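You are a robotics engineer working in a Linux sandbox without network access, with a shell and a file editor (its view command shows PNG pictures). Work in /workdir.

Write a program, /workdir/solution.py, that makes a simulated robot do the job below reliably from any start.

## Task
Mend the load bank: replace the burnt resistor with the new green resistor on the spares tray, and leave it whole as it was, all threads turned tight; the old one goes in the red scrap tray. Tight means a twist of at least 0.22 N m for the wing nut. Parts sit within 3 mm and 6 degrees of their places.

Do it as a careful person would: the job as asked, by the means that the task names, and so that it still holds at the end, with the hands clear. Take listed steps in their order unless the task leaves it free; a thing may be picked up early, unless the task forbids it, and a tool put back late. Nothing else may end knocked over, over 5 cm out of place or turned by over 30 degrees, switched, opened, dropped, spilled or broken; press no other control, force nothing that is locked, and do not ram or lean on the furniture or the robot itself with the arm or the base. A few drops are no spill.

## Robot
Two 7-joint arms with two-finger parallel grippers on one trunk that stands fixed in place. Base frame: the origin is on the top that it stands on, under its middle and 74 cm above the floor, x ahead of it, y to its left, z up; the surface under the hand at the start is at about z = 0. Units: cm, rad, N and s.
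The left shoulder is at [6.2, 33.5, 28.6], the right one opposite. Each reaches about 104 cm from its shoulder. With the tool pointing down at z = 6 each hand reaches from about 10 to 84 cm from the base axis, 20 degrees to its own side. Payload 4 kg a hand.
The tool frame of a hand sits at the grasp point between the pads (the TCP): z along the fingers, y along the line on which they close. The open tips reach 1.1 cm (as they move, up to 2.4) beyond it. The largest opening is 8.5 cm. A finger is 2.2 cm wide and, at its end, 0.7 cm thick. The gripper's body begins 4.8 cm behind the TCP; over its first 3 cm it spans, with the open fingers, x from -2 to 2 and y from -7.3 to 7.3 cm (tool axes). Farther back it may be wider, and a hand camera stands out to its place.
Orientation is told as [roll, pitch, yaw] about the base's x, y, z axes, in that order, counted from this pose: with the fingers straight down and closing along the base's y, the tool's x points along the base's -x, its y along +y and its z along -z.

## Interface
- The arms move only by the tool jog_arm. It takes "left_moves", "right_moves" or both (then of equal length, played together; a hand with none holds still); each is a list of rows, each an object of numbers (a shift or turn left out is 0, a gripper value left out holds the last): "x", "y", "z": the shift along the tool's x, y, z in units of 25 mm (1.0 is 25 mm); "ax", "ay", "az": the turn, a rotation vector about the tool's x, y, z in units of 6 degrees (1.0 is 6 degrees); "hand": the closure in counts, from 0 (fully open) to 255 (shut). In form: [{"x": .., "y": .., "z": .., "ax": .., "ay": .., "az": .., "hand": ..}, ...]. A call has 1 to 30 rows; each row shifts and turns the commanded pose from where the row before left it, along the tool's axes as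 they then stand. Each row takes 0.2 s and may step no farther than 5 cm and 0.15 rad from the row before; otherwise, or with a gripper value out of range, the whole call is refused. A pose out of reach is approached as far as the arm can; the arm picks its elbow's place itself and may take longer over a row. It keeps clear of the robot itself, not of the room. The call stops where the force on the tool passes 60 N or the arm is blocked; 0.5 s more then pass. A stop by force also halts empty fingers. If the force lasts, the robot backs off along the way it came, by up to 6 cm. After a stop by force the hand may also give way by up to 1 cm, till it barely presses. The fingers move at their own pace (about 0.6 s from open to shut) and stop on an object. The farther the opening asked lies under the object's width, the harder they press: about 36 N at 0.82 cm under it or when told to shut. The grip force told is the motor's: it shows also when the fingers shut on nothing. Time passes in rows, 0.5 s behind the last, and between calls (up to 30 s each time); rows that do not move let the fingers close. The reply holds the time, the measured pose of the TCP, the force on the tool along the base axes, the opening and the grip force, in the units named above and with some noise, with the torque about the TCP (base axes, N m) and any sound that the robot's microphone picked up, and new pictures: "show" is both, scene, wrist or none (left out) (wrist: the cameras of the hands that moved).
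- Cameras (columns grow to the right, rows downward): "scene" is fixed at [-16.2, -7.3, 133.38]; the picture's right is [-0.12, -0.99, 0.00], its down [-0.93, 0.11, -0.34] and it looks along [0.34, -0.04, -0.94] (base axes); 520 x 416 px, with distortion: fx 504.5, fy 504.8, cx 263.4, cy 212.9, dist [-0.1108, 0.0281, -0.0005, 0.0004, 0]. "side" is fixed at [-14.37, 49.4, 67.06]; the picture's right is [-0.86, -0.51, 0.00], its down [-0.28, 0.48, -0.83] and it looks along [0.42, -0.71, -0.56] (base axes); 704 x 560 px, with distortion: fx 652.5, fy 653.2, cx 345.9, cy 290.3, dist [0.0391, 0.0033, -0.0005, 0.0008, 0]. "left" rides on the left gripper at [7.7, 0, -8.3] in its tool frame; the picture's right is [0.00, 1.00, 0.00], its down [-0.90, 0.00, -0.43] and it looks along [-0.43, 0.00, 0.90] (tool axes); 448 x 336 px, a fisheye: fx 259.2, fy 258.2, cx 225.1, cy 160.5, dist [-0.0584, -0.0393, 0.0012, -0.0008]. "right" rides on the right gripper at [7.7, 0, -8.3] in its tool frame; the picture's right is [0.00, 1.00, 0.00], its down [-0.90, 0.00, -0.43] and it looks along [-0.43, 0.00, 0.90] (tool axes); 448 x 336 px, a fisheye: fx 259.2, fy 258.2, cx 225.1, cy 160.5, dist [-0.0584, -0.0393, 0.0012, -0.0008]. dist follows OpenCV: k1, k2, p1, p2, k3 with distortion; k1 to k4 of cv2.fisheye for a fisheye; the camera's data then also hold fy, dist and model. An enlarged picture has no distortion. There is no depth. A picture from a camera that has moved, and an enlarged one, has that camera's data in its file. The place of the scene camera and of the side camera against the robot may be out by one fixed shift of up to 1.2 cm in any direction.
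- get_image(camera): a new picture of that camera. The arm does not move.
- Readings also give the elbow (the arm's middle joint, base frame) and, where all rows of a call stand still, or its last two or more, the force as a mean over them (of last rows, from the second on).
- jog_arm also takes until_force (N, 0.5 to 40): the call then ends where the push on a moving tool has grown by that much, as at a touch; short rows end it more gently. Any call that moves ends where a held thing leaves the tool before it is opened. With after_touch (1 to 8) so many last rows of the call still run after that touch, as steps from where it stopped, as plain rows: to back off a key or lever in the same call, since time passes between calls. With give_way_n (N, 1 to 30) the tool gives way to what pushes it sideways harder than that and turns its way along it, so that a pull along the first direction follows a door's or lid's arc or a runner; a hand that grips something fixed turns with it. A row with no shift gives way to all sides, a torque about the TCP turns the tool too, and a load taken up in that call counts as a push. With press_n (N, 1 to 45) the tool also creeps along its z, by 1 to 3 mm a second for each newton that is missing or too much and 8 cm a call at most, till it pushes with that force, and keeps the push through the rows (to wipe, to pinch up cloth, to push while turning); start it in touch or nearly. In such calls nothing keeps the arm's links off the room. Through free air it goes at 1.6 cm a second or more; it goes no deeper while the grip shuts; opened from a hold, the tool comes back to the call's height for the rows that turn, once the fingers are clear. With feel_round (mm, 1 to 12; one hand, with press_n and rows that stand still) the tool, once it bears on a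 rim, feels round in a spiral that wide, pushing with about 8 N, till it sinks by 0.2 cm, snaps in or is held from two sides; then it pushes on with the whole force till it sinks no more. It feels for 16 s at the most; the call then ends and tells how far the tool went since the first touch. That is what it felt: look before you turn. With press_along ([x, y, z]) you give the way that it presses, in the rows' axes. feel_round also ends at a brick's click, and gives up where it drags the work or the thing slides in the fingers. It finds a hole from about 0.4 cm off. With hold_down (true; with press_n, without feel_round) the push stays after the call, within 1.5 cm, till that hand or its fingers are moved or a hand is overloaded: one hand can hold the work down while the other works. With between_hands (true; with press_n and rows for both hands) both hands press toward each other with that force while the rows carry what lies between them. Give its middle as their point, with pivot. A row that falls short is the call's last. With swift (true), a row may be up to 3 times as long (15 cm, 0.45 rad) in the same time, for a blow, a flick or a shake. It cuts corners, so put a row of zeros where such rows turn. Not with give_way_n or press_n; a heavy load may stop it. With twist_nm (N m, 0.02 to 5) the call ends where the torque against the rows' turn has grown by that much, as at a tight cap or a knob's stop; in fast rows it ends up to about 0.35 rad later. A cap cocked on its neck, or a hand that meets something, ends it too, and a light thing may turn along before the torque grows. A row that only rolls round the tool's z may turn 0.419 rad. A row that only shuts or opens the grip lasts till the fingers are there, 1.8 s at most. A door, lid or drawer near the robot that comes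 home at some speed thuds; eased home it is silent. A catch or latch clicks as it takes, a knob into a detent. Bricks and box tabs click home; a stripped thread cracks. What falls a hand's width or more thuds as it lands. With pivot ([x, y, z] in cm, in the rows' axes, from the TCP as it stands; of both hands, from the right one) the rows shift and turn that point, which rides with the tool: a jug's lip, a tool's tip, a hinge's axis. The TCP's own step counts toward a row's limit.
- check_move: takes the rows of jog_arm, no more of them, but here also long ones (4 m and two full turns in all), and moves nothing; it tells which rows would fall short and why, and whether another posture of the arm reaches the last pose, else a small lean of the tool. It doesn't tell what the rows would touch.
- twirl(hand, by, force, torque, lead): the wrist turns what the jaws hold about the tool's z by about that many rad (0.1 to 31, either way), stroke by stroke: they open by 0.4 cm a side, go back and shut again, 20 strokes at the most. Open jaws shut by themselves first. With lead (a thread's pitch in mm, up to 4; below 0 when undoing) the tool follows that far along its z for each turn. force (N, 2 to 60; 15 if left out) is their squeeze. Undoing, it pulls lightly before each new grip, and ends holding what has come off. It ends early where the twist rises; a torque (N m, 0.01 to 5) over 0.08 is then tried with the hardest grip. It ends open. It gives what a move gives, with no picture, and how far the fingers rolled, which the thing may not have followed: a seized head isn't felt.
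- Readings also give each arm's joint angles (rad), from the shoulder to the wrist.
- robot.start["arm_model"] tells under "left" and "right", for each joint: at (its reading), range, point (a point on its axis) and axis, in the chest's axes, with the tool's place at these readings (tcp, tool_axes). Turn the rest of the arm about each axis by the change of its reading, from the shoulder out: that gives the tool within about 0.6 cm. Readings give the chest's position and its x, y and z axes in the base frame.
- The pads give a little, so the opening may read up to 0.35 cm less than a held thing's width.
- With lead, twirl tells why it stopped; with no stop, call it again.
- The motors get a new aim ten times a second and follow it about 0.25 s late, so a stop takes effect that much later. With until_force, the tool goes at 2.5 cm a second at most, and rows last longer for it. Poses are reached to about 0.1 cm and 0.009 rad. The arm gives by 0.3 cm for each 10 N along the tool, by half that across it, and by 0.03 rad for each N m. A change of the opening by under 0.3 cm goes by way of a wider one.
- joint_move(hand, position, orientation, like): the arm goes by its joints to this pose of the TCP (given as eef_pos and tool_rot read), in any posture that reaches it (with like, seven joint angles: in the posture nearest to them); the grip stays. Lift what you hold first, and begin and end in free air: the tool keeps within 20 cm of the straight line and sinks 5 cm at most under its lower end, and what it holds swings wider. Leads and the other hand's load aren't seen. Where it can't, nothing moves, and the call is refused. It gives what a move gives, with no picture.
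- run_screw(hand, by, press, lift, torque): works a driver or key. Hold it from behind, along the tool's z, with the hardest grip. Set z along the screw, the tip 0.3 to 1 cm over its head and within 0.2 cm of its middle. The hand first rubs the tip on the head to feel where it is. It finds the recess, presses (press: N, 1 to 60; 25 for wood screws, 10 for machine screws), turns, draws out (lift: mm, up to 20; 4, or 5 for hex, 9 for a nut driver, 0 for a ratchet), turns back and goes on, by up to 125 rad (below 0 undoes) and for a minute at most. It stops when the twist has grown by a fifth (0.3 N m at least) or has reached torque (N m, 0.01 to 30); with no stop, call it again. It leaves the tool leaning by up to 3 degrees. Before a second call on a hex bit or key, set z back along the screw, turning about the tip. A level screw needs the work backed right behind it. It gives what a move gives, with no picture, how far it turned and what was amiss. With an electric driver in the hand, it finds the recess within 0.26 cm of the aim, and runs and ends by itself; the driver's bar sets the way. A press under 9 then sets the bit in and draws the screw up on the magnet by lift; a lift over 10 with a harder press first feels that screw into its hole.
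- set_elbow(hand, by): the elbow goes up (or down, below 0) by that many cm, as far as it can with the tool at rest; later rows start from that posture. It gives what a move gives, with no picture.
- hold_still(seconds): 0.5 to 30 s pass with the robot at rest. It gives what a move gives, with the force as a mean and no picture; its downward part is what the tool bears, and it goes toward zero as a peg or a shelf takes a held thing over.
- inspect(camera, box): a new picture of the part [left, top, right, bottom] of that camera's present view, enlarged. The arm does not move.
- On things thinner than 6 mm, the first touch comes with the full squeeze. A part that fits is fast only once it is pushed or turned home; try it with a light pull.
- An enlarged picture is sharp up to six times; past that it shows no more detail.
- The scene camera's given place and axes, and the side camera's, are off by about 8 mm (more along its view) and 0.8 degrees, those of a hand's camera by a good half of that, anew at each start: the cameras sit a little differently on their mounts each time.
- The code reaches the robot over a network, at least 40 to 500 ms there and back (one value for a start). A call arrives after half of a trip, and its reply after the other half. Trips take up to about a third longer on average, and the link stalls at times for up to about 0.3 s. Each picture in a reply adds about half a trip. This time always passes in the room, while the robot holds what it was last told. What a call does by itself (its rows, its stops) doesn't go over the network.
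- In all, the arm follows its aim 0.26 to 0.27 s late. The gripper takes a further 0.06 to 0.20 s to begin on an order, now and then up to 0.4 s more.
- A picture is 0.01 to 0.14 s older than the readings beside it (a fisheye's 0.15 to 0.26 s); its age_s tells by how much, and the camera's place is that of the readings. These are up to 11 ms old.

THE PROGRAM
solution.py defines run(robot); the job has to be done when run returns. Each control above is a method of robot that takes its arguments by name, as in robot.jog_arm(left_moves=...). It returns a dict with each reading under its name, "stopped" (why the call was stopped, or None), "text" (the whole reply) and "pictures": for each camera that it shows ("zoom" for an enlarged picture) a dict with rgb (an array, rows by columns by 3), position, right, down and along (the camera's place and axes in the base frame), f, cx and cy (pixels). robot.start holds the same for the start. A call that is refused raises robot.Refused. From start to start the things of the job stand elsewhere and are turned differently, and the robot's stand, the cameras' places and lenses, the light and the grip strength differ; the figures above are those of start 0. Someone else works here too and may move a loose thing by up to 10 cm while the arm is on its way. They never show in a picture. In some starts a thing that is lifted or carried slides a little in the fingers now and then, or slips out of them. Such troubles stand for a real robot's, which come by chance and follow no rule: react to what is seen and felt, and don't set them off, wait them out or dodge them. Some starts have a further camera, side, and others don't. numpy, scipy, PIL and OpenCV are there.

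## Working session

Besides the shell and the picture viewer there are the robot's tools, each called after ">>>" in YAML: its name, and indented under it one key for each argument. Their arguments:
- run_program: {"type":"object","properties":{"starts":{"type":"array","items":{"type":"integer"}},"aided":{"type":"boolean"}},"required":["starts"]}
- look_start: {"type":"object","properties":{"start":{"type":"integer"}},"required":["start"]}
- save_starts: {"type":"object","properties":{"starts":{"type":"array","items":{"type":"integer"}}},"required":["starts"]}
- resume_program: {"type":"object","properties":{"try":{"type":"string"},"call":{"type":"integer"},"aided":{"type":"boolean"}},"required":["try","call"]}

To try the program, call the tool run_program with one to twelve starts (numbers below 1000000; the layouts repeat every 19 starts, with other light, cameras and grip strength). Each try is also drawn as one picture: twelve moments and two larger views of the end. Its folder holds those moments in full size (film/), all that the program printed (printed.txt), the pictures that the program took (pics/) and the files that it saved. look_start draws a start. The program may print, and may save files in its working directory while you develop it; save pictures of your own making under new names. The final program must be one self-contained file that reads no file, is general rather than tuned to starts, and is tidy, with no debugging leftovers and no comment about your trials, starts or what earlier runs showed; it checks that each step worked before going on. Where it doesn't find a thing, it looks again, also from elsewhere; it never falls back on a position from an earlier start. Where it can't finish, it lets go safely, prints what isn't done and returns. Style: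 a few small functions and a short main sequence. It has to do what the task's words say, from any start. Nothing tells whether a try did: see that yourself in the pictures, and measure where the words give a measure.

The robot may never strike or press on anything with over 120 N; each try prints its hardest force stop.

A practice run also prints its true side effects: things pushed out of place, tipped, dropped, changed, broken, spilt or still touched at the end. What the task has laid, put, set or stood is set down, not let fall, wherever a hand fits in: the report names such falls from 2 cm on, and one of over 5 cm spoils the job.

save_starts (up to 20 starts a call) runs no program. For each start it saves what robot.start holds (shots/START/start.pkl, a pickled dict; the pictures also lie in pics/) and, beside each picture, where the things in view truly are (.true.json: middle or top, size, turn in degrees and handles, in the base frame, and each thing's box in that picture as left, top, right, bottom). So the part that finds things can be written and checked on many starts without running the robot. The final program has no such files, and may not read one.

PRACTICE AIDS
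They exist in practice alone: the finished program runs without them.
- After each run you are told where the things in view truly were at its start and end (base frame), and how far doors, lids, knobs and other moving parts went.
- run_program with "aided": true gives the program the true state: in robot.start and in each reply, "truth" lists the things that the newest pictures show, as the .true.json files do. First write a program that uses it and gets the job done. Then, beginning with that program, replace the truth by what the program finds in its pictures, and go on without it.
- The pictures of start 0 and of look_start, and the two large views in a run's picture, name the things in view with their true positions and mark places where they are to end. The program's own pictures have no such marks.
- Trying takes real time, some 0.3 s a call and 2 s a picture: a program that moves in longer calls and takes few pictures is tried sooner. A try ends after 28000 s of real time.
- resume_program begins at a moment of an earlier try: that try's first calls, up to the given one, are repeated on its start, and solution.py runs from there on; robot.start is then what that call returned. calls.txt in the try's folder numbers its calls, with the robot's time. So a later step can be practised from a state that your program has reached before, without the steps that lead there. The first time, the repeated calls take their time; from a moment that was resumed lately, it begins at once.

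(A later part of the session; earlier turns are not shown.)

```bash
cd /workdir && cat src/c_arm.py src/d_bench.py
```

```text
# ---------------------------------------------------------------- the arm

CEILING = 33    # the height at which the hand passes over all on the table and the arm stays under any shelf


class Stuck(Exception):
    """A step did not work."""


class Arm:
    """One arm. Its poses are those of the TCP with z up the hand and x toward the hand camera."""

    def __init__(self, robot, side):
        self.robot, self.side, self.reply = robot, side, robot.start
        self.lens, self.mount, self.hold = robot.start["pictures"][side], np.eye(4), 0
        joints = robot.start["arm_model"][side]["point"]
        self.shoulder = np.add(robot.start["chest position"], [*joints[0][:2], joints[1][2]])
        self.camera = inv(self.pose) @ View(self.lens).told

    def read(self, name):
        return np.array(self.reply[f"{self.side}_{name}"])

    @property
    def pose(self):
        turn = Rotation.from_euler("xyz", self.read("tool_rot")).as_rotvec()
        return nudge([*self.read("eef_pos"), *turn]) @ pose(yaw=pi)

    def bearing(self, T):
        """The heading at which the wrist is in the middle of its range: camera away from the shoulder."""
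        x, y, _ = T[:3, 3] - self.shoulder
        return np.arctan2(y, x)

    def wound(self, T):
        """How far the wrist is turned from the middle of its range at this pose."""
        return wrap(heading(T) - self.bearing(T))

    def jog(self, rows, **options):
        """Play rows; returns why they were stopped, if they were."""
        if "hand" in rows[0]:
            self.hold = 0
        for i in range(0, len(rows), 30):
            self.reply = self.robot.jog_arm(**{f"{self.side}_moves": rows[i:i + 30]}, **options)
            if self.reply["stopped"]:
                break
        if self.read("grip_width") < self.hold - 0.5:
            self.hold = 0
            raise Stuck("the part slipped out of the fingers")
        return self.reply["stopped"]

    def rows(self, goal, step=4.0):
        """Rows along the straight line to a pose; the wrist turns the way it has room for."""
        start, wrist = self.pose, self.read("joint angles")[6]
        turn = self.wound(goal) - wrist - wrap(self.wound(start) - wrist) + self.bearing(goal) - self.bearing(start)
        leans = [Rotation.from_matrix((pose(yaw=-heading(T)) @ T)[:3, :3]).as_rotvec() for T in (start, goal)]
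        shift, lean = goal[:3, 3] - start[:3, 3], leans[1] - leans[0]
        count = int(max(norm(shift) / step, (abs(turn) + norm(lean)) / 0.14)) + 1
        path = [pose(*start[:3, 3] + s * shift, heading(start) + s * turn) @ nudge([0, 0, 0, *leans[0] + s * lean])
                for s in np.linspace(0, 1, count + 1)]
        return [row(inv(a) @ b) for a, b in zip(path, path[1:])]

    def reaches(self, goal):
        """Go straight to a pose; tells whether the arm got there."""
        stopped = self.jog(self.rows(goal) + [{}])
        if stopped:
            raise Stuck(f"the arm was held up: {stopped}")
        return norm(self.pose[:3, 3] - goal[:3, 3]) < 1 and abs(wrap(heading(self.pose) - heading(goal))) < 0.1

    def go(self, goal):
        if not self.reaches(goal):
            raise Stuck(f"the arm does not reach {goal[:3, 3].round()}")

    def unwind(self):
        """Draw the hand in, high over the table, and take the posture in which the joints have most room."""
        bearing = np.clip(self.bearing(self.pose), -0.6, 1.0)
        home = pose(*self.shoulder[:2], CEILING, bearing) @ pose(30)
        self.reaches(raised(self.pose, CEILING))
        self.reaches(pose(*home[:3, 3], bearing + self.wound(self.pose)))
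        try:
            self.reply = self.robot.set_elbow(hand=self.side, by=30)
            self.reply = self.robot.joint_move(hand=self.side, position=home[:3, 3].tolist(),
                                               orientation=[0, 0, float(wrap(bearing + pi))],
                                               like=[float(bearing), 0, 0, 1.8, 0, 1.3, 0])
        except self.robot.Refused as reason:
            raise Stuck(f"the arm cannot change its posture: {reason}")

    def crosses(self, goal):
        """Rise to the goal's height and cross over to it, well clear of the shoulder; tells whether it got there."""
        stops = [raised(self.pose, goal[2, 3])] if self.pose[2, 3] < goal[2, 3] - 1.5 else []
        swing = self.bearing(goal) - self.bearing(self.pose)
        if abs(swing) > 1:
            x, y, _ = apply(pose(*self.shoulder, self.bearing(goal) - swing / 2), [30, 0, 0])
            stops.append(pose(x, y, max(self.pose[2, 3], goal[2, 3]), heading(self.pose) + swing / 2))
        for stop in stops:
            self.reaches(stop)
        return self.reaches(goal)

    def travel(self, goal):
        """Cross over to a pose, if need be from a fresh posture."""
        if not self.crosses(goal) or abs(self.read("joint angles")[0]) > 2.1:
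            self.unwind()
            if not self.crosses(goal):
                raise Stuck(f"the arm does not reach {goal[:3, 3].round()}")

    def feel(self, goal, step=0.5, force=4.0):
        """Move gently to a pose unless something is met on the way; tells whether it was."""
        met = self.jog(self.rows(goal, step), until_force=force)
        if not met and norm(self.pose[:3, 3] - goal[:3, 3]) > 1:
            raise Stuck(f"the arm does not reach {goal[:3, 3].round()}")
        return bool(met)

    def feel_round(self):
        """Press lightly downward and feel round for the opening."""
        self.jog([{}] * 2, press_n=8, feel_round=3, press_along=(self.pose[2, :3] * [-1, 1, 1]).tolist())

    def settle(self, goal, point=(0, 0, 0)):
        """Work off the last of the miss at a pose, judged sideways at a point that rides with the hand."""
        for _ in range(4):
            miss = inv(self.pose) @ goal
            if norm((apply(goal, point) - apply(self.pose, point))[:2]) < 0.06 and abs(miss[2, 3]) < 0.15:
                break
            self.jog([row(miss, 0.7), {}])

    def open(self, width):
        self.jog([grip_row(width)])

    def roll(self, angle, width=None, lead=0.0, **options):
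        """Set the opening and turn the hand about its own axis; returns why it was stopped, if it was."""
        count = int(abs(angle) / 0.41) + 1
        rows = [row(pose(z=lead * angle / count / (2 * pi), yaw=angle / count))] * count
        return self.jog(rows if width is None else [grip_row(width)] + rows, **options)

    def twist(self):
        """The torque on the hand about the upright, as the mean of a few readings."""
        moments = [self.robot.hold_still(seconds=0.5)[f"{self.side}_moment"] for _ in range(4)]
        return np.mean(moments, 0)[2]

    def view(self, picture):
        return View(picture, self.pose, placed(gripper(self.read("grip_width")), self.pose), self.mount)

    def glance(self):
        """The hand camera's whole picture."""
        return self.view(self.robot.get_image(camera=self.side)["pictures"][self.side])

    def look(self, points):
        """An enlarged picture of these points."""
        told = self.pose @ self.camera
        lens = dict(self.lens, **dict(zip(("right", "down", "along", "position"), told[:3].T)))
        uv, size = self.view(lens).project(points), np.array(lens["rgb"].shape[1::-1])
        half = np.clip(np.ptp(uv, axis=0).max() / 2 + 8, 38, 150)
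        middle = np.clip((uv.min(0) + uv.max(0)) / 2, half, size - half)
        frame = [int(edge) for edge in (*middle - half, *middle + half)]
        return self.view(self.robot.inspect(camera=self.side, box=frame)["pictures"]["zoom"])


def row(move, part=1.0):
    """A jog row for a move given in the hand's frame, or for a part of it."""
    turn = Rotation.from_matrix(move[:3, :3]).as_rotvec(degrees=True)
    values = part * np.r_[move[:3, 3] / 2.5, turn / 6] * [1, -1, -1, 1, -1, -1]
    return dict(zip(("x", "y", "z", "ax", "ay", "az"), values.tolist()))


def grip_row(width):
    return {"hand": float(np.clip(255 * (1 - width / 8.5), 0, 255))}


def gripper(width):
    """The shapes of the fingers and the body at this opening, in the hand's frame."""
    tip, half = 2.3 - 1.3 * (width / 8.5) ** 2.5, width / 2
    shapes = [box((7.5, 7.5, 6), z=10)]
    for side in (-1, 1):
        shapes += [box((2.4, 0.75, 3.8), 0, side * (half + 0.375), 1.9 - tip),
                   box((2.0, 1.0, 3.6), 0, side * (half + 1.0), 2.2 - tip),
                   box((3.6, 4.4, 6.0), 0, side * (half + 2.2), 6.3 - tip)]
    return shapes


PALM_AND_CAMERA = [box((4, 8, 2), z=5.8), box((7, 8, 2), 7, 0, 6.5)]


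# ---------------------------------------------------------------- the parts and the bench

OVER_BANK = ROD_TOP + 5.2       # the TCP's height at which the fingers and a flat part pass over the bank
OVER_BANK_TALL = OVER_BANK + 8  # the same with a resistor
NUT_GRIP = 2.6                  # the TCP's height above a nut's foot


@dataclasses.dataclass(eq=False)
class Form:
    """How a thing looks and is gripped, as it stands or as it lies after a fall."""
    shapes: list
    cues: list                  # sets of colours, each with the points that show it
    period: float               # the turn after which its body looks the same; 0 if it is round
    grips: list = ()            # the hand's poses on it
    width: float = 0.0          # between the pads
    opening: float = 0.0
    carry: float = OVER_BANK
    tip: float = 0.0            # if it has fallen over: the angle by which the hand tips it back
    lugs: tuple = ()

    @property
    def body(self):
        return self.shapes + list(self.lugs)

    def size(self):
        """Half its length, half its width, and its height."""
        return np.abs(outline(self.body, [0, 0, 100], 0.5)[0]).max(0)

    @property
    def bounds(self):
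        return [box(self.size * [2, 2, 1], z=self.size[2] / 2)]


class Part:
    """A thing of the job and where it is. It has the properties of its present form; the first is upright."""

    def __init__(self, name, *forms):
        self.name, self.forms, self.form = name, forms, forms[0]
        self.seat = None        # its pose in the whole bank
        self.holder = None      # the bank or the arm, if it rides with one
        self.local = None       # its pose on the holder; None while it is not found

    def __getattr__(self, name):
        return getattr(self.form, name)

    @property
    def pose(self):
        return self.holder.pose @ self.local if self.holder else self.local

    @property
    def found(self):
        return self.local is not None and getattr(self.holder, "found", True)

    def put(self, T, holder=None):
        self.holder, self.local = holder, inv(holder.pose) @ T if holder else T


def grips(height, angles=(0,), leans=(0, 8, -8, 16, -16, 24, -24, 31), back=0.0):
    """The hand's poses at these headings (each also half a turn on) and leans, this far back from a height."""
    return [pose(0, 0, height, angle + half, np.radians(lean)) @ pose(z=back)
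            for lean in leans for angle in angles for half in (0, pi)]


def tumbled(shapes, middle, tilt, roll=0.0):
    """The shapes as they lie with their top tipped toward x, and this height of their axis over the origin."""
    shapes = placed(shapes, pose(pitch=tilt) @ pose(z=-middle, yaw=pi / 2 + roll))
    return placed(shapes, pose(z=-lowest(shapes)))


def new_nut():
    cues = [("busy", circle(0.6, 1)), ("thing", circle(0.5, 1)), ("bare", circle(3.2, 0))]
    fallen = [Form(tumbled(NUT, 1.4, *rest), [], 2 * pi, [pose(z=2.25)], 3.5, 5.4, OVER_BANK_TALL, tip=1.05)
              for rest in ((pi / 2, 0.3), (pi / 2, -0.3), (2.13, 0), (pi, 0))]
    return Part("wing nut", Form(NUT, [cues], pi, grips(NUT_GRIP, leans=[0]), 1.35, 4.6), *fallen)


def new_bush():
    flat = [("pale", circle(1.6, 1.8)), ("bare", circle(4.2, 0))]
    on_rim = [("pale", lattice(0, 1.6, 0.8, 2.2)), flat[1]]
    round_about = np.arange(8) * pi / 8
    by_the_corner = [G @ pose(1.1, 0, 2.05) for G in grips(0.12, round_about, [-50])]
    return Part("ceramic bush", Form(BUSH, [flat], 0, grips(2.8, round_about), 4.4, 6.2),
                Form(tumbled(BUSH, 1.25, pi / 2), [on_rim], 2 * pi, grips(2.2, leans=(35, -50), back=1.7)[::3],
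                     4.4, 6.2, OVER_BANK_TALL, tip=pi / 2),
                Form(tumbled(BUSH, 0, pi), [], 0, by_the_corner, 4.4, 6.2, OVER_BANK_TALL, tip=pi / 2))


def new_resistor(name):
    rim = "pale", circle(1.65, 11)
    from_aside = [("green", np.outer((2, 3.5, 5, 6.5), (0, 0, 1))), rim, ("bare", circle(6, 0))]
    from_above = [rim, ("not_pale", circle(0.6, 11)), ("not_pale", circle(2.8, 11)), ("bare", circle(6, 0))]
    ends = np.vstack([circle(0.7, 2, x) for x in (-3.3, 3.3)])
    lying = [("thing", border(5, 1.4, 2)), ("green", ends), ("bare", border(7.5, 4))]
    return Part(name, Form(TUBE, [from_aside, from_above], 0, grips(10.8, np.linspace(-0.8, 0.8, 7)),
                           3.95, 5.8, OVER_BANK_TALL, lugs=LUGS),
                Form(tumbled(TUBE, 5.5, pi / 2), [lying], pi, grips(2, leans=(35, -50), back=1.1),
                     3.95, 5.8, OVER_BANK_TALL, tip=pi / 2))


BANK_CUES = [("dark", border(8, 4, 1.3)), ("mat", border(10.5, 6.5)), ("mat", border(12, 8)),
             ("grey", np.vstack([circle(1.2, 14.5, x) for x in RODS]))]
TRAY_CUES = [("red", np.vstack([border(7, 4.5, 3.5), border(8, 5.5, 3.5)])),
             ("not_red", np.vstack([border(9.5, 7, 3), border(10.5, 8, 3)]))]
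BAR_CUES = [("grey", lattice(6, 0, 1, 1)), ("bare", border(8.5, 3))]


class Bench:
    """The robot and all that is known of the things before it."""

    def __init__(self, robot):
        self.robot, self.arm, self.idle = robot, Arm(robot, "right"), Arm(robot, "left")
        self.bank = Part("load bank", Form(BASE, [BANK_CUES], pi))
        self.tray = Part("scrap tray", Form(TRAY, [TRAY_CUES], pi))
        self.bar = Part("clamp bar", Form(BAR, [BAR_CUES], pi, grips(2.55), 2.2, 4.2))
        self.nuts, self.bush, self.other_bush = [new_nut(), new_nut()], new_bush(), new_bush()
        self.burnt, self.sound, self.spare = (new_resistor(f"{kind} resistor") for kind in ("burnt", "sound", "new"))
        self.parts = [self.bank, self.tray, self.bar, *self.nuts, self.bush, self.other_bush,
                      self.burnt, self.sound, self.spare]
        self.views, self.clutter, self.mat = [], np.zeros((0, 3)), np.zeros((0, 3))
        x, y, _ = self.arm.shoulder
        self.trunk = [drum(7.3, 0, 14), drum(2.5, 14, 24, -1)]
        self.trunk += placed([drum(5.5, 0, 35)], pose(x, y)) + placed([drum(5.5, 0, 35)], pose(x, -y))
        self.assemble(RODS[0])

    def assemble(self, rod):
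        """Note the bank as whole, with the burnt resistor on this rod."""
        seats = {self.nuts[0]: pose(rod, 0, BAR_TOP), self.nuts[1]: pose(-rod, 0, BAR_TOP), self.bar: pose(z=14.5),
                 self.bush: pose(rod, 0, 12.7), self.other_bush: pose(-rod, 0, 12.7),
                 self.burnt: pose(rod, 0, 2.4, -pi / 2), self.sound: pose(-rod, 0, 2.4, -pi / 2)}
        for part, seat in seats.items():
            part.holder, part.local, part.seat = self.bank, seat, seat
        self.spare.seat = self.burnt.seat

    def whole(self, part):
        """A part's shapes with those of the parts on it, in its own frame."""
        return part.shapes + [s for other in self.parts if other.holder is part for s in placed(other.body, other.local)]

    def around(self, *parts):
        """The shapes of all things that have been found, but for these parts and what they hold."""
        others = [p for p in self.parts if p not in parts and (p.holder or p) not in parts and p.found]
        return [shape for other in others for shape in placed(other.body, other.pose)]

    def room(self, places, *but):
        """Each place's distance from the nearest thing that has been found standing on the table."""
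        standing = [p for p in self.parts if p.found and not p.holder and p not in but]
        return gaps(places + [0, 0, 50], [shape for p in standing for shape in placed(p.bounds, p.pose)])

    def held(self):
        return next((part for part in self.parts if part.holder is self.arm), None)

    def glance(self):
        """The hand camera's whole picture, less what the held part hides."""
        view, part = self.arm.glance(), self.held()
        return view.without(placed(part.bounds, part.pose)) if part else view

    def chart(self):
        """Note how high unknown things may stand: all is taken as filled that was never seen against the mat."""
        cells, levels = lattice(50, 90, 1.5) + [40, 0, 0], np.array([0, 3, 6, 10, 15, 22, 27])
        points = cells[:, None] + np.outer(levels, (0, 0, 1))
        free = sum(view.shows("mat", view.project(points)) > 0.9 for view in self.views) > 0
        cells[:, 2] = np.where(free.any(1), levels[free.argmax(1)], 36)
        self.mat, tops = cells[cells[:, 2] == 0], cells[self.room(cells) > 2.5]
        self.clutter = np.vstack([tops[tops[:, 2] > depth] - [0, 0, depth] for depth in (0, 9, 18)])

    def rating(self, part=None, load=()):
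        """A function that tells how ill a hand's pose suits the arm and its surroundings; inf if it cannot be."""
        arm, (opening, carry) = self.arm, (part.opening, part.carry) if part else (8.5, OVER_BANK)
        solid = outline(self.around(part, arm) + self.trunk, [0, 0, 1000], 1.0)[0]
        if self.burnt.holder is self.bank and self.tray.found:
            solid = np.vstack([solid, apply(self.tray.pose, circle(3.5, 12))])
        hand = gripper(opening) + PALM_AND_CAMERA + list(load)

        def rate(G):
            low, high = (norm(apply(T, [0, 0, 31]) - arm.shoulder) for T in (G, raised(G, max(G[2, 3], carry))))
            if abs(arm.wound(G)) > 2.2 or abs(arm.bearing(G)) > 1.7 or low < 25.3 or high > 71:
                return np.inf
            middle = apply(G, [0, 0, 15])[:2]
            near = [gaps(p[norm(p[:, :2] - middle, axis=1) < 22], placed(hand, G)) for p in (solid, self.clutter)]
            if (near[0] < 0.3).any():
                return np.inf
            crowding = sum((np.maximum(3 - gap, 0) ** 2).sum() for gap in near)
            return 0.03 * crowding + 0.3 * arm.wound(G) ** 2 + 6 * norm(G[:2, 2]) + 0.5 * max(27 - low, high - 69, 0)

        return rate


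def headings(arm, places):
    """Upright poses at these places, at several headings within the wrist's range."""
    return [pose(*place, arm.bearing(pose(*place)) + turn) for place in places for turn in np.linspace(-1.6, 1.6, 5)]


def cheapest(options, cost):
    """The option that costs least, or None if none can be."""
    costs = [cost(option) for option in options]
    return options[np.argmin(costs)] if costs and min(costs) < np.inf else None
```

```bash
cd /workdir && cat src/e_find.py
```

```text
# ---------------------------------------------------------------- finding the parts

SEEN = 0.45     # the share of its outline by which a part counts as seen


def turns_within(form, span=np.inf):
    """The turns to try for a thing whose rim may be out by span."""
    step = 0.4 / form.size[0]
    count = int(min(span / 0.4, form.period / 2 / step))
    return np.arange(-count, count + 1) * step


def frame(form, margin):
    """Points round a thing, for a picture to take in."""
    x, y, z = form.size + [margin, margin, 0]
    return np.vstack([border(x, y), border(x, y, z)])


def recognise(bench, part, view, span, turns):
    """The pose within span of a part's at which it best fits the picture, and the share of it that is seen there."""
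    shapes, screens, play = bench.whole(part), bench.around(part), min(span, 1)
    slack = [play, play, 0.1 * (part.holder is bench.bank), 0, 0, 0.2 * bool(part.period)]
    guesses = search(shapes, part.pose, [view], span, turns, screens, count=2)
    T, seen = max((fit(shapes, guess, [view], slack, screens, min(span, 0.3)) for guess in guesses), key=lambda f: f[1])
    if part.lugs:
        screens = screens + placed(shapes, T)
        guesses = search(part.lugs, T, [view], 0, np.arange(0, 2 * pi, 0.06), screens, count=1)
        T = fit(part.lugs, guesses[0], [view], [0, 0, 0, 0, 0, 0.2], screens, reach=0.15)[0]
    return T, seen


def examine(bench, part, span, focus=None):
    """Look closely at a part where it should be, and correct its pose; tells whether it is there."""
    if part is bench.tray:
        places = lattice(span + 1, span + 1, 0.5) + part.pose[:3, 3]
        (seen, T), = spot(TRAY_CUES, [bench.glance()], places, turns_within(part)[::2])
        there = seen > 0.75
    else:
        view = bench.arm.look(apply(part.pose, frame(part, span) if focus is None else focus))
        T, seen = recognise(bench, part, view, span, turns_within(part, span))
        there = seen > SEEN
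    if there:
        part.put(T)
    return there


def identify(bench, part, guess):
    """Look closely at where a part may be, and note it in the form that fits best; tells whether one does."""
    part.put(guess)
    if len(part.forms) == 1:
        there = examine(bench, part, span=3)
    else:
        view, found = bench.arm.look(apply(guess, np.vstack([frame(form, 2.5) for form in part.forms]))), []
        for part.form in part.forms:
            T, seen = recognise(bench, part, view, 2.5, turns_within(part))
            length = len(view.edges(placed(part.shapes, T), bench.around(part), 0.2)[0])
            found.append(((seen - 0.35) * length * (1 if part.tip else 1.3), seen > SEEN + 0.1, T, part.form))
        _, there, part.local, part.form = max(found, key=lambda f: f[0])
    if not there or bench.room(part.pose[None, :3, 3], part, bench.tray)[0] == 0:
        part.put(None)
    return part.found


def overlook(bench, place):
    """Bring the hand camera high over a place, or as near to it as is safe."""
    rate = bench.rating()
    options = headings(bench.arm, lattice(24, 24, 6, CEILING) + [*place[:2], 0])
    goal = cheapest(options, lambda G: rate(G) + 0.2 * norm(G[:2, 3] - place[:2]))
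    if goal is not None:
        bench.arm.travel(goal)
    return goal is not None


def candidates(bench, part, views, middle):
    """The poses round about the middle at which the pictures show the part's colours, likeliest first."""
    places = lattice(42, 42, 0.6 if part.grips else 1.8) + [*middle[:2], 0]
    places = places[(bench.room(places, part, bench.tray) > 0.3) & (places[:, 0] > 0)]
    views = [view.without(bench.around(part) + bench.trunk) for view in views]
    signs = [(cues, turns_within(form)[::3]) for form in part.forms for cues in form.cues]
    found = [(0.003 * apart(T, pose(*middle)) + 0.08 * rank - score, T) for rank, (cues, turns) in enumerate(signs)
             for score, T in spot(cues, views, places, turns, count=3) if score > 0.45]
    found = [T for _, T in sorted(found, key=lambda f: f[0])]
    return [T for i, T in enumerate(found) if all(apart(T, other) > 2 for other in found[:i])][:4]


def seek(bench, part, middle, views=()):
    """Find a part anew: in the pictures at hand, else from over the middle, else from further round about."""
    last = part.local
    try:
        for place in [None] * bool(views) + [middle, *circle(20, 0) + middle]:
            part.put(None)
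            if place is not None:
                views = [bench.glance()] if overlook(bench, place) else []
            for T in candidates(bench, part, views, middle) if views else ():
                if overlook(bench, T[:3, 3]) and identify(bench, part, T):
                    return
        raise Stuck(f"the {part.name} cannot be found")
    finally:
        if not part.found:
            part.form, part.local = part.forms[0], last


def locate(bench, part, focus=None):
    """Make sure of a part's place; tells whether it was still about where it had been."""
    before = part.pose
    if part.holder is bench.bank:
        stayed = locate(bench, bench.bank, about(part.local))
        if stayed and part in bench.nuts and not sight_seated(bench, part):
            raise Stuck("the wing nut is not seen on its rod")
        return stayed
    if examine(bench, part, 1.5, focus):
        return apart(before, part.pose) < 1.5 and abs(wrap(heading(part.pose) - heading(before), part.period or 2 * pi)) < 0.3
    seek(bench, part, before[:3, 3])
    if part is bench.bank and abs(wrap(heading(part.pose) - heading(before))) > pi / 2:
        part.put(part.pose @ pose(yaw=pi))
    return False


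def about(seat):
    """The points to look at, in the bank's frame, for work at a seat."""
    x, _, z = seat[:3, 3]
    return np.vstack([circle(4, z, x), circle(4, ROD_TOP, x)] if x else [border(8, 3, ROD_TOP)])


def sight_seated(bench, part):
    """Correct how a part on the bank is turned; tells whether it is there."""
    view = bench.arm.look(apply(part.pose, frame(part, 0.7)))
    T, seen = recognise(bench, part, view, 0.16, turns_within(part, np.inf if part in bench.nuts else 0))
    part.local = part.local @ pose(yaw=heading(inv(part.pose) @ T))
    return seen > SEEN


def sight_held(bench, part):
    """Correct how a part sits in the fingers, also if it has slid; tells whether it is seen there."""
    arm = bench.arm
    view, shapes = arm.look(apply(part.pose, frame(part, 0.3))), placed(part.body, part.local)
    firm = fit(shapes, arm.pose, [view], [0.2, 0.2, 0.05, 0.01, 0.02, 0.05])
    slid = fit(shapes, arm.pose, [view], [0.5, 0.2, 0.5, 0.02, 0.15, 0.15], reach=0.7)
    T, seen = slid if slid[1] > firm[1] + 0.08 else firm
    if seen > SEEN:
        part.put(T @ part.local, arm)
    return seen > SEEN


def fixed_views(robot):
    cameras = [name for name in ("scene", "side") if name in robot.start["pictures"]]
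    return [View(robot.get_image(camera=name)["pictures"][name]) for name in cameras]


def guess_bank(bench, view):
    """Where a fixed camera's picture shows the bank best, and the share of it that is seen there."""
    shapes = [shape for shape in bench.whole(bench.bank) if norm(shape[1][:3, 0]) > 1.5]
    found = []
    for _, T in spot(BANK_CUES, [view], lattice(45, 80, 1.5) + [45, 0, 0], np.arange(12) * pi / 12, count=3):
        T = search(shapes, T, [view], 3, np.arange(-3, 4) * 0.07, count=1)[0]
        found.append(fit(shapes, T, [view], [1, 1, 0, 0, 0, 0.1]))
    return max(found, key=lambda found: found[1])


def find_bank(bench):
    """Find the bank roughly, take the idle arm out of the way, and bring the hand camera over the bank."""
    idle, bank = bench.idle, bench.bank
    bench.views = fixed_views(bench.robot)
    bench.chart()
    for view in bench.views:
        T, seen = guess_bank(bench, view)
        if seen > 0.48:
            bank.put(T)
            break
    for goal in (raised(idle.pose, CEILING), pose(30, 50, CEILING, heading(idle.pose))):
        idle.jog([row(inv(idle.pose) @ goal, 1 / 20)] * 20)
    bench.arm.unwind()
    if not bank.found or not overlook(bench, T[:3, 3]) or not examine(bench, bank, span=4):
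        seek(bench, bank, bench.arm.pose[:3, 3])


def walk_round(bench):
    """Enlarged pictures of the bank from several sides; the whole pictures are kept for the chart."""
    arm, rate, close = bench.arm, bench.rating(), []
    for turn, x, y, z in ((0, 4, 0, CEILING), (-1.6, 0, 7, 27), (-1.6, 0, -7, 27), (0, -4, 0, 24), (1.6, 0, 7, 27), (1.6, 0, -7, 27)):
        goal = pose(*bench.bank.pose[:2, 3], z, arm.bearing(bench.bank.pose) + turn) @ pose(x, y)
        if rate(goal) < np.inf:
            arm.jog(arm.rows(goal) + [{}] * 2)
            close.append(arm.look(apply(bench.bank.pose, np.vstack([border(9, 5), border(7, 2, 17)]))))
            bench.views.append(arm.glance())
    return close


def calibrate(bench, views):
    """Solve for the bank's pose and the hand camera's mount together."""
    shapes, T = bench.whole(bench.bank), bench.bank.pose
    shifts = np.concatenate([(search(shapes, T, [view], 3, count=1)[0] - T)[:2, 3] for view in views])
    causes = np.vstack([np.c_[np.eye(2), -view.tool[:2, :2]] for view in views])
    shift = least_squares(lambda x: np.r_[causes @ x - shifts, x / 10], np.zeros(4), loss="soft_l1", f_scale=0.2).x
    T = pose(*shift[:2]) @ T
    for view in views:
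        view.mount = pose(*shift[2:]) @ view.mount
    for reach in (0.6, 0.2):
        T, seen = fit(shapes, T, views, [1, 1, 0, 0, 0, 0.1], reach=reach, calibrate=True)
    if seen < SEEN or len(views) < 3:
        raise Stuck("the load bank is not seen well enough")
    bench.bank.put(T)
    for seer in (bench.arm, *bench.views):
        seer.mount = views[0].mount


def survey(bench):
    """Learn the hand camera's mount from the bank, tell the resistors apart, and find the tray and the spare."""
    find_bank(bench)
    arm, bank, bench.views = bench.arm, bench.bank, []
    views = walk_round(bench)
    calibrate(bench, views)
    shapes, T = bench.whole(bank), bank.pose
    lugs = placed(LUGS, bench.burnt.seat) + placed(LUGS, bench.sound.seat)
    bodies = [shape for shape in placed(shapes, T) if norm(shape[1][:3, 1]) > 0.1]
    bank.put(max((T, T @ pose(yaw=pi)), key=lambda T: fit(lugs, T, views, [0.05, 0.05, 0, 0, 0, 0], bodies, 0.05)[1]))
    coats = {x: apply(bank.pose, np.vstack([circle(2.05, z, x) for z in np.arange(4.5, 11.6, 0.5)])) for x in RODS}
    bench.assemble(min(RODS, key=lambda x: share(views, "green", coats[x], bodies)))
    for view in fixed_views(bench.robot):
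        seen_at, seen = guess_bank(bench, view)
        if seen > 0.48 and apart(seen_at, bank.pose) < 5:
            view.mount = pose(*(bank.pose - seen_at)[:3, 3])
            bench.views.append(view)
    bench.chart()
    for part in (bench.tray, bench.spare):
        seek(bench, part, bank.pose[:3, 3], bench.views)
        bench.views.append(arm.glance())
    bench.chart()
```

```bash
cd /workdir && cat src/f_work.py
```

```text
# ---------------------------------------------------------------- handling the parts

def hover(G):
    """The pose clear of the bank from which the hand comes down to this one."""
    height = max(OVER_BANK + 1, G[2, 3])
    return raised(G @ pose(z=min((height - G[2, 3]) / G[2, 2], 13 / (norm(G[:2, 2]) + 1e-9))), height)


def choose_grip(bench, part, goals=()):
    """The hand's best pose on a part, in the part's frame; if it can be, one that also serves at one of the goals."""
    rate, goals = bench.rating(part), () if part.tip else goals
    grip = cheapest(part.grips, lambda grip: rate(part.pose @ grip) + min([rate(T @ grip) for T in goals] + [100]))
    if grip is None:
        raise Stuck(f"the hand cannot get at the {part.name}")
    return grip


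def approach(bench, part, goals=()):
    """Bring the open fingers round a part, where a look from above has just shown it."""
    arm = bench.arm
    for _ in range(5):
        arm.open(part.opening)
        grip, before = choose_grip(bench, part, goals), part.pose
        if apart(arm.pose, before @ grip) > 0.5 or arm.pose[2, 3] > OVER_BANK:
            arm.travel(hover(before @ grip))
        if locate(bench, part) and abs(wrap(heading(part.pose) - heading(before))) < 0.5:
            if not arm.feel(part.pose @ grip):
                return arm.settle(part.pose @ grip)
            arm.go(hover(arm.pose))
    raise Stuck(f"the fingers do not get round the {part.name}")


def grasp(bench, part, goals=()):
    arm = bench.arm
    approach(bench, part, goals)
    arm.open(part.width - 1)
    if abs(arm.read("grip_width") - part.width) > 0.4:
        raise Stuck(f"the fingers do not hold the {part.name}")
    arm.hold = arm.read("grip_width")
    part.put(part.pose, arm)


def lift(bench, part):
    """Draw the held part straight up until it is clear of the bank; if it holds fast, let go of it."""
    arm, start = bench.arm, bench.arm.pose
    on_bank = bench.room(part.pose[None, :3, 3], bench.tray)[0] == 0 and part.pose[2, 3] > 1.5
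    for _ in range(4):
        if start[2, 3] > part.carry - 1 or not arm.feel(raised(start, part.carry if on_bank else start[2, 3] + 2.5), force=7):
            return
    arm.feel(start, step=0.15)
    release(bench, part, bench.bank if on_bank else None)
    if on_bank:
        part.local = raised(part.local, part.seat[2, 3])
    raise Stuck(f"the {part.name} does not come off")


def lower(bench, part, T, entry):
    """Let the held part down to a pose, with care from the entry's height on; tells whether it met anything."""
    arm, above = bench.arm, raised(T, entry + 0.7) @ inv(part.local)
    if arm.pose[2, 3] > above[2, 3] + 0.5 and arm.feel(above):
        return True
    arm.settle(above, part.local[:3, 3])
    return arm.feel(pose(z=-0.8) @ T @ inv(part.local), step=0.15)


def release(bench, part, holder=None):
    """Let go of the held part where it is, and draw the hand back."""
    arm = bench.arm
    part.put(pose(*part.pose[:3, 3], heading(part.pose)), holder)
    arm.open(part.opening)
    arm.reaches(hover(arm.pose))


def set_down(bench, part, places, is_free, next_grips=()):
    """Stand the held part at the best of the places (a function), once a look from above shows it free."""
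    arm = bench.arm
    for _ in range(5):
        rate, grip = bench.rating(part, placed(part.bounds, part.local)), inv(part.local)

        def cost(T):
            return rate(T @ grip) + 0.08 * apart(T, bench.bank.pose) + sum(min(rate(T @ G), 100) for G in next_grips)

        T = cheapest([T @ pose(yaw=-heading(grip)) for T in headings(arm, places())], cost)
        if T is None:
            break
        above = raised(T @ grip, part.carry)
        arm.travel(above)
        if is_free(T):
            tolerance = 0.45 if sight_held(bench, part) else 1.5
            if lower(bench, part, T, T[2, 3]) and part.pose[2, 3] < T[2, 3] + tolerance:
                release(bench, part)
                return part.put(raised(part.pose, T[2, 3]))
            arm.go(above)
        bench.mat = bench.mat[norm(bench.mat - T[:3, 3], axis=1) > 4]
    raise Stuck(f"there is no place to set the {part.name} down")


def park(bench, part, *next_grips):
    """Stand the held part on a free place of the mat, and see how it stands."""
    def places():
        return bench.mat[norm(bench.mat - bench.bank.pose[:3, 3], axis=1) < 35][::4]

    def is_free(T):
        points, views = apply(T, lattice(*part.size[:2] + 2, 0.7)), [bench.glance()]
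        return share(views, "any", points) - share(views, "mat", points) < 0.12

    set_down(bench, part, places, is_free, next_grips)
    if part.tip:
        seek(bench, part, part.pose[:3, 3])
    else:
        locate(bench, part)


def tip_back(bench, part):
    """Stand a held part that had fallen over on the mat, tipped back toward upright by the hand."""
    lean = -np.arcsin(bench.arm.pose[2, 0])
    hand = pose(pitch=lean - part.tip if lean > -0.3 else lean + part.tip)
    shapes = placed(part.shapes, hand @ part.local)
    foot = pose(z=lowest(shapes))
    part.form, part.local = dataclasses.replace(part.form, shapes=placed(shapes, inv(foot))), inv(hand) @ foot
    park(bench, part)


def mount(bench, part, seat):
    """Thread the held part onto its rod and down to this pose in the bank's frame."""
    arm, bank = bench.arm, bench.bank
    for _ in range(3):
        above = raised(bank.pose @ seat @ inv(part.local), part.carry)
        arm.travel(pose(yaw=heading(above)) @ pose(-4, 2.5) @ pose(yaw=-heading(above)) @ above)
        if not locate(bench, bank, about(seat)) or not sight_held(bench, part):
            continue
        T = bank.pose @ seat
        arm.go(raised(T, ROD_TOP + 0.7) @ inv(part.local))
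        if lower(bench, part, T, SPIGOT_TOP if part.lugs else ROD_TOP):
            for _ in range(2):
                if part.pose[2, 3] > T[2, 3] + 0.28:
                    arm.feel_round()
            if abs(part.pose[2, 3] - T[2, 3]) < 0.28:
                return
        lift(bench, part)
    raise Stuck(f"the {part.name} does not go into its place")


# ---------------------------------------------------------------- the wing nuts

LOOSE = 1.9     # the opening at which the fingers drive a nut by its wings and leave its hub free
PLAY = 0.6      # the angle by which the wings then trail the hand
TIGHT = 0.28    # N m


def turn_nut(bench, nut, angle, width=None, **options):
    """Turn the hand at a nut on its rod and note where that takes the nut; tells whether the turn was stopped."""
    arm, before = bench.arm, bench.arm.wound(bench.arm.pose)
    stopped = arm.roll(angle, width, LEAD, **options)
    height = nut.local[2, 3] + LEAD * (arm.wound(arm.pose) - before) / (2 * pi)
    trail = np.sign(angle) * PLAY * (width == LOOSE)
    nut.local = pose(nut.seat[0, 3], 0, height, heading(inv(bench.bank.pose) @ arm.pose) - trail)
    return bool(stopped)


def stroke(bench, nut, way):
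    """Run the nut up (way 1) or down (way -1) by about half a turn; tells whether it resisted."""
    arm = bench.arm
    if way * arm.wound(arm.pose) > 0.8:
        arm.roll(-way * pi, nut.opening)
    G = pose(*nut.pose[:2, 3], np.clip(nut.pose[2, 3], BAR_TOP, THREAD_START) + NUT_GRIP, heading(arm.pose))
    if norm((G - arm.pose)[:3, 3]) > 0.25:
        arm.settle(G)
    return turn_nut(bench, nut, way * pi / 2 - arm.wound(arm.pose), LOOSE, twist_nm=0.18)


def clamp(bench, nut):
    """Grip a seated nut hard and bear down on it, so that the bank stays put while it is turned."""
    approach(bench, nut)
    bench.arm.jog([grip_row(0), row(pose(z=-0.25))])


def unscrew(bench, nut):
    """Run the nut up to the end of its thread, and a little further."""
    approach(bench, nut)
    if stroke(bench, nut, 1) and nut.local[2, 3] < BAR_TOP + 0.1:
        clamp(bench, nut)
        turn_nut(bench, nut, 1.0, twist_nm=1.0)
    while nut.local[2, 3] < THREAD_START + 0.025 and not stroke(bench, nut, 1):
        pass
    nut.local = raised(nut.local, min(nut.local[2, 3], THREAD_START))


def run_down(bench, nut):
    """Start the held nut on its thread and run it down until it meets the bar."""
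    nut.holder, nut.local = bench.bank, raised(nut.seat, THREAD_START)
    turn_nut(bench, nut, -2 - bench.arm.wound(bench.arm.pose), twist_nm=0.18)
    approach(bench, nut)
    while not stroke(bench, nut, -1):
        if nut.local[2, 3] < BAR_TOP - 0.25:
            nut.local = raised(nut.local, BAR_TOP)
            raise Stuck("the wing nut does not take the thread")
    if nut.local[2, 3] > BAR_TOP + 0.15:
        raise Stuck("the wing nut binds above the bar")
    nut.local = raised(nut.local, BAR_TOP)


def tighten(bench, nut):
    """Turn the seated nut on in small steps until the twist that stays on the hand shows it tight."""
    arm = bench.arm
    for _ in range(3):
        clamp(bench, nut)
        while arm.wound(arm.pose) > -2.3:
            turn_nut(bench, nut, -0.1)
            if arm.read("moment")[2] > 1.3 * TIGHT and arm.twist() > TIGHT:
                nut.local = raised(nut.local, BAR_TOP)
                arm.open(nut.opening)
                return arm.go(hover(arm.pose))
    raise Stuck("the wing nut does not get tight")


# ---------------------------------------------------------------- the job

def take(bench, part, goals=()):
    """Pick a part up; one that has fallen over is first stood up again."""
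    if part in bench.nuts and part.holder is bench.bank:
        unscrew(bench, part)
    for _ in range(4):
        grasp(bench, part, goals)
        lift(bench, part)
        if not part.tip:
            return
        tip_back(bench, part)
    raise Stuck(f"the {part.name} does not stand up")


def set_aside(bench, part):
    if part.holder is bench.bank or part.tip or bench.room(part.pose[None, :3, 3], part)[0] < 4:
        take(bench, part)
        park(bench, part)


def in_tray(bench, part):
    return (np.abs(apply(inv(bench.tray.pose), part.pose[:3, 3])) < [7, 4.5, 1]).all()


def scrap(bench, part):
    if not in_tray(bench, part):
        take(bench, part)
        set_down(bench, part, lambda: [apply(bench.tray.pose, [0, 0, 0.5])], lambda T: locate(bench, bench.tray))
        locate(bench, part)
    overlook(bench, bench.tray.pose[:3, 3])
    locate(bench, bench.tray)
    if not in_tray(bench, part):
        raise Stuck(f"the {part.name} is not in the tray")


def fit_in(bench, part, seats):
    """Pick a part up and mount it at the handiest of these seats, changing the grip on the way if need be."""
    for _ in range(3):
        goals = [bench.bank.pose @ seat for seat in seats]
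        take(bench, part, goals)
        rate = bench.rating(part)
        seat = cheapest(seats, lambda seat: rate(bench.bank.pose @ seat @ inv(part.local)))
        if seat is not None:
            return mount(bench, part, seat)
        park(bench, part, min(part.grips, key=lambda grip: min(rate(T @ grip) for T in goals)))
    raise Stuck(f"the hand cannot bring the {part.name} to its place")


def install(bench, part):
    turns = [0] if part.lugs else np.arange(0, 2 * pi, part.period or pi / 2)
    fit_in(bench, part, [part.seat @ pose(yaw=turn) for turn in turns])
    release(bench, part, bench.bank)
    part.local = part.seat
    if not sight_seated(bench, part) or abs(heading(inv(part.seat) @ part.local)) > 0.07:
        raise Stuck(f"the {part.name} does not sit right")


def screw_on(bench, nut):
    fit_in(bench, nut, [raised(nut.seat, THREAD_START) @ pose(yaw=turn) for turn in np.arange(8) * pi / 4])
    run_down(bench, nut)


def find_dropped(bench, part):
    """Find a part that has slipped out of the fingers: back on its rod if it fell there, else on the table."""
    below, seat = pose(*part.pose[:2, 3]), raised(part.seat, THREAD_START) if part in bench.nuts else part.seat
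    part.form = part.forms[0]
    if apart(below, bench.bank.pose @ seat) < 2:
        part.put(bench.bank.pose @ seat, bench.bank)
        locate(bench, bench.bank, about(seat))
        if sight_seated(bench, part):
            return
    part.put(below)
    seek(bench, part, below[:3, 3])


def recover(bench, *parts):
    """After a step has failed: empty the hand, get it clear, and find what it has lost."""
    arm, held = bench.arm, bench.held()
    if held and arm.hold:
        lift(bench, held)
        return park(bench, held)
    for part in parts:
        arm.open(part.opening)
    arm.feel(hover(arm.pose), force=15)
    if held:
        find_dropped(bench, held)


def persist(bench, step, *parts):
    """Do a step, if need be at a later go; tells whether it worked."""
    for go in range(4):
        try:
            if go:
                recover(bench, *parts)
            step(bench, *parts)
            return True
        except (Stuck, bench.robot.Refused) as trouble:
            print(f"{step.__name__}: {trouble}")
    return False


def withdraw(bench):
    """Set down whatever is still in the hand, at a pinch right where it is, and take the hand up."""
    arm = bench.arm
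    if bench.held() and arm.hold and not persist(bench, recover):
        arm.jog(arm.rows(raised(arm.pose, 2), 0.5), until_force=4)
    arm.open(max(arm.read("grip_width"), 5.8))
    arm.jog(arm.rows(raised(arm.pose, CEILING)), until_force=15)


def run(robot):
    bench = Bench(robot)
    first, second = bench.nuts
    steps = [(survey,),
             (set_aside, first), (set_aside, second), (set_aside, bench.bar), (set_aside, bench.bush),
             (scrap, bench.burnt),
             (install, bench.spare), (install, bench.bush), (install, bench.bar),
             (screw_on, second), (tighten, second), (screw_on, first), (tighten, first), (tighten, second)]
    while steps and persist(bench, *steps[0]):
        steps.pop(0)
    for step, *parts in steps:
        print("not done:", step.__name__, *(part.name for part in parts))
    persist(bench, withdraw)
```

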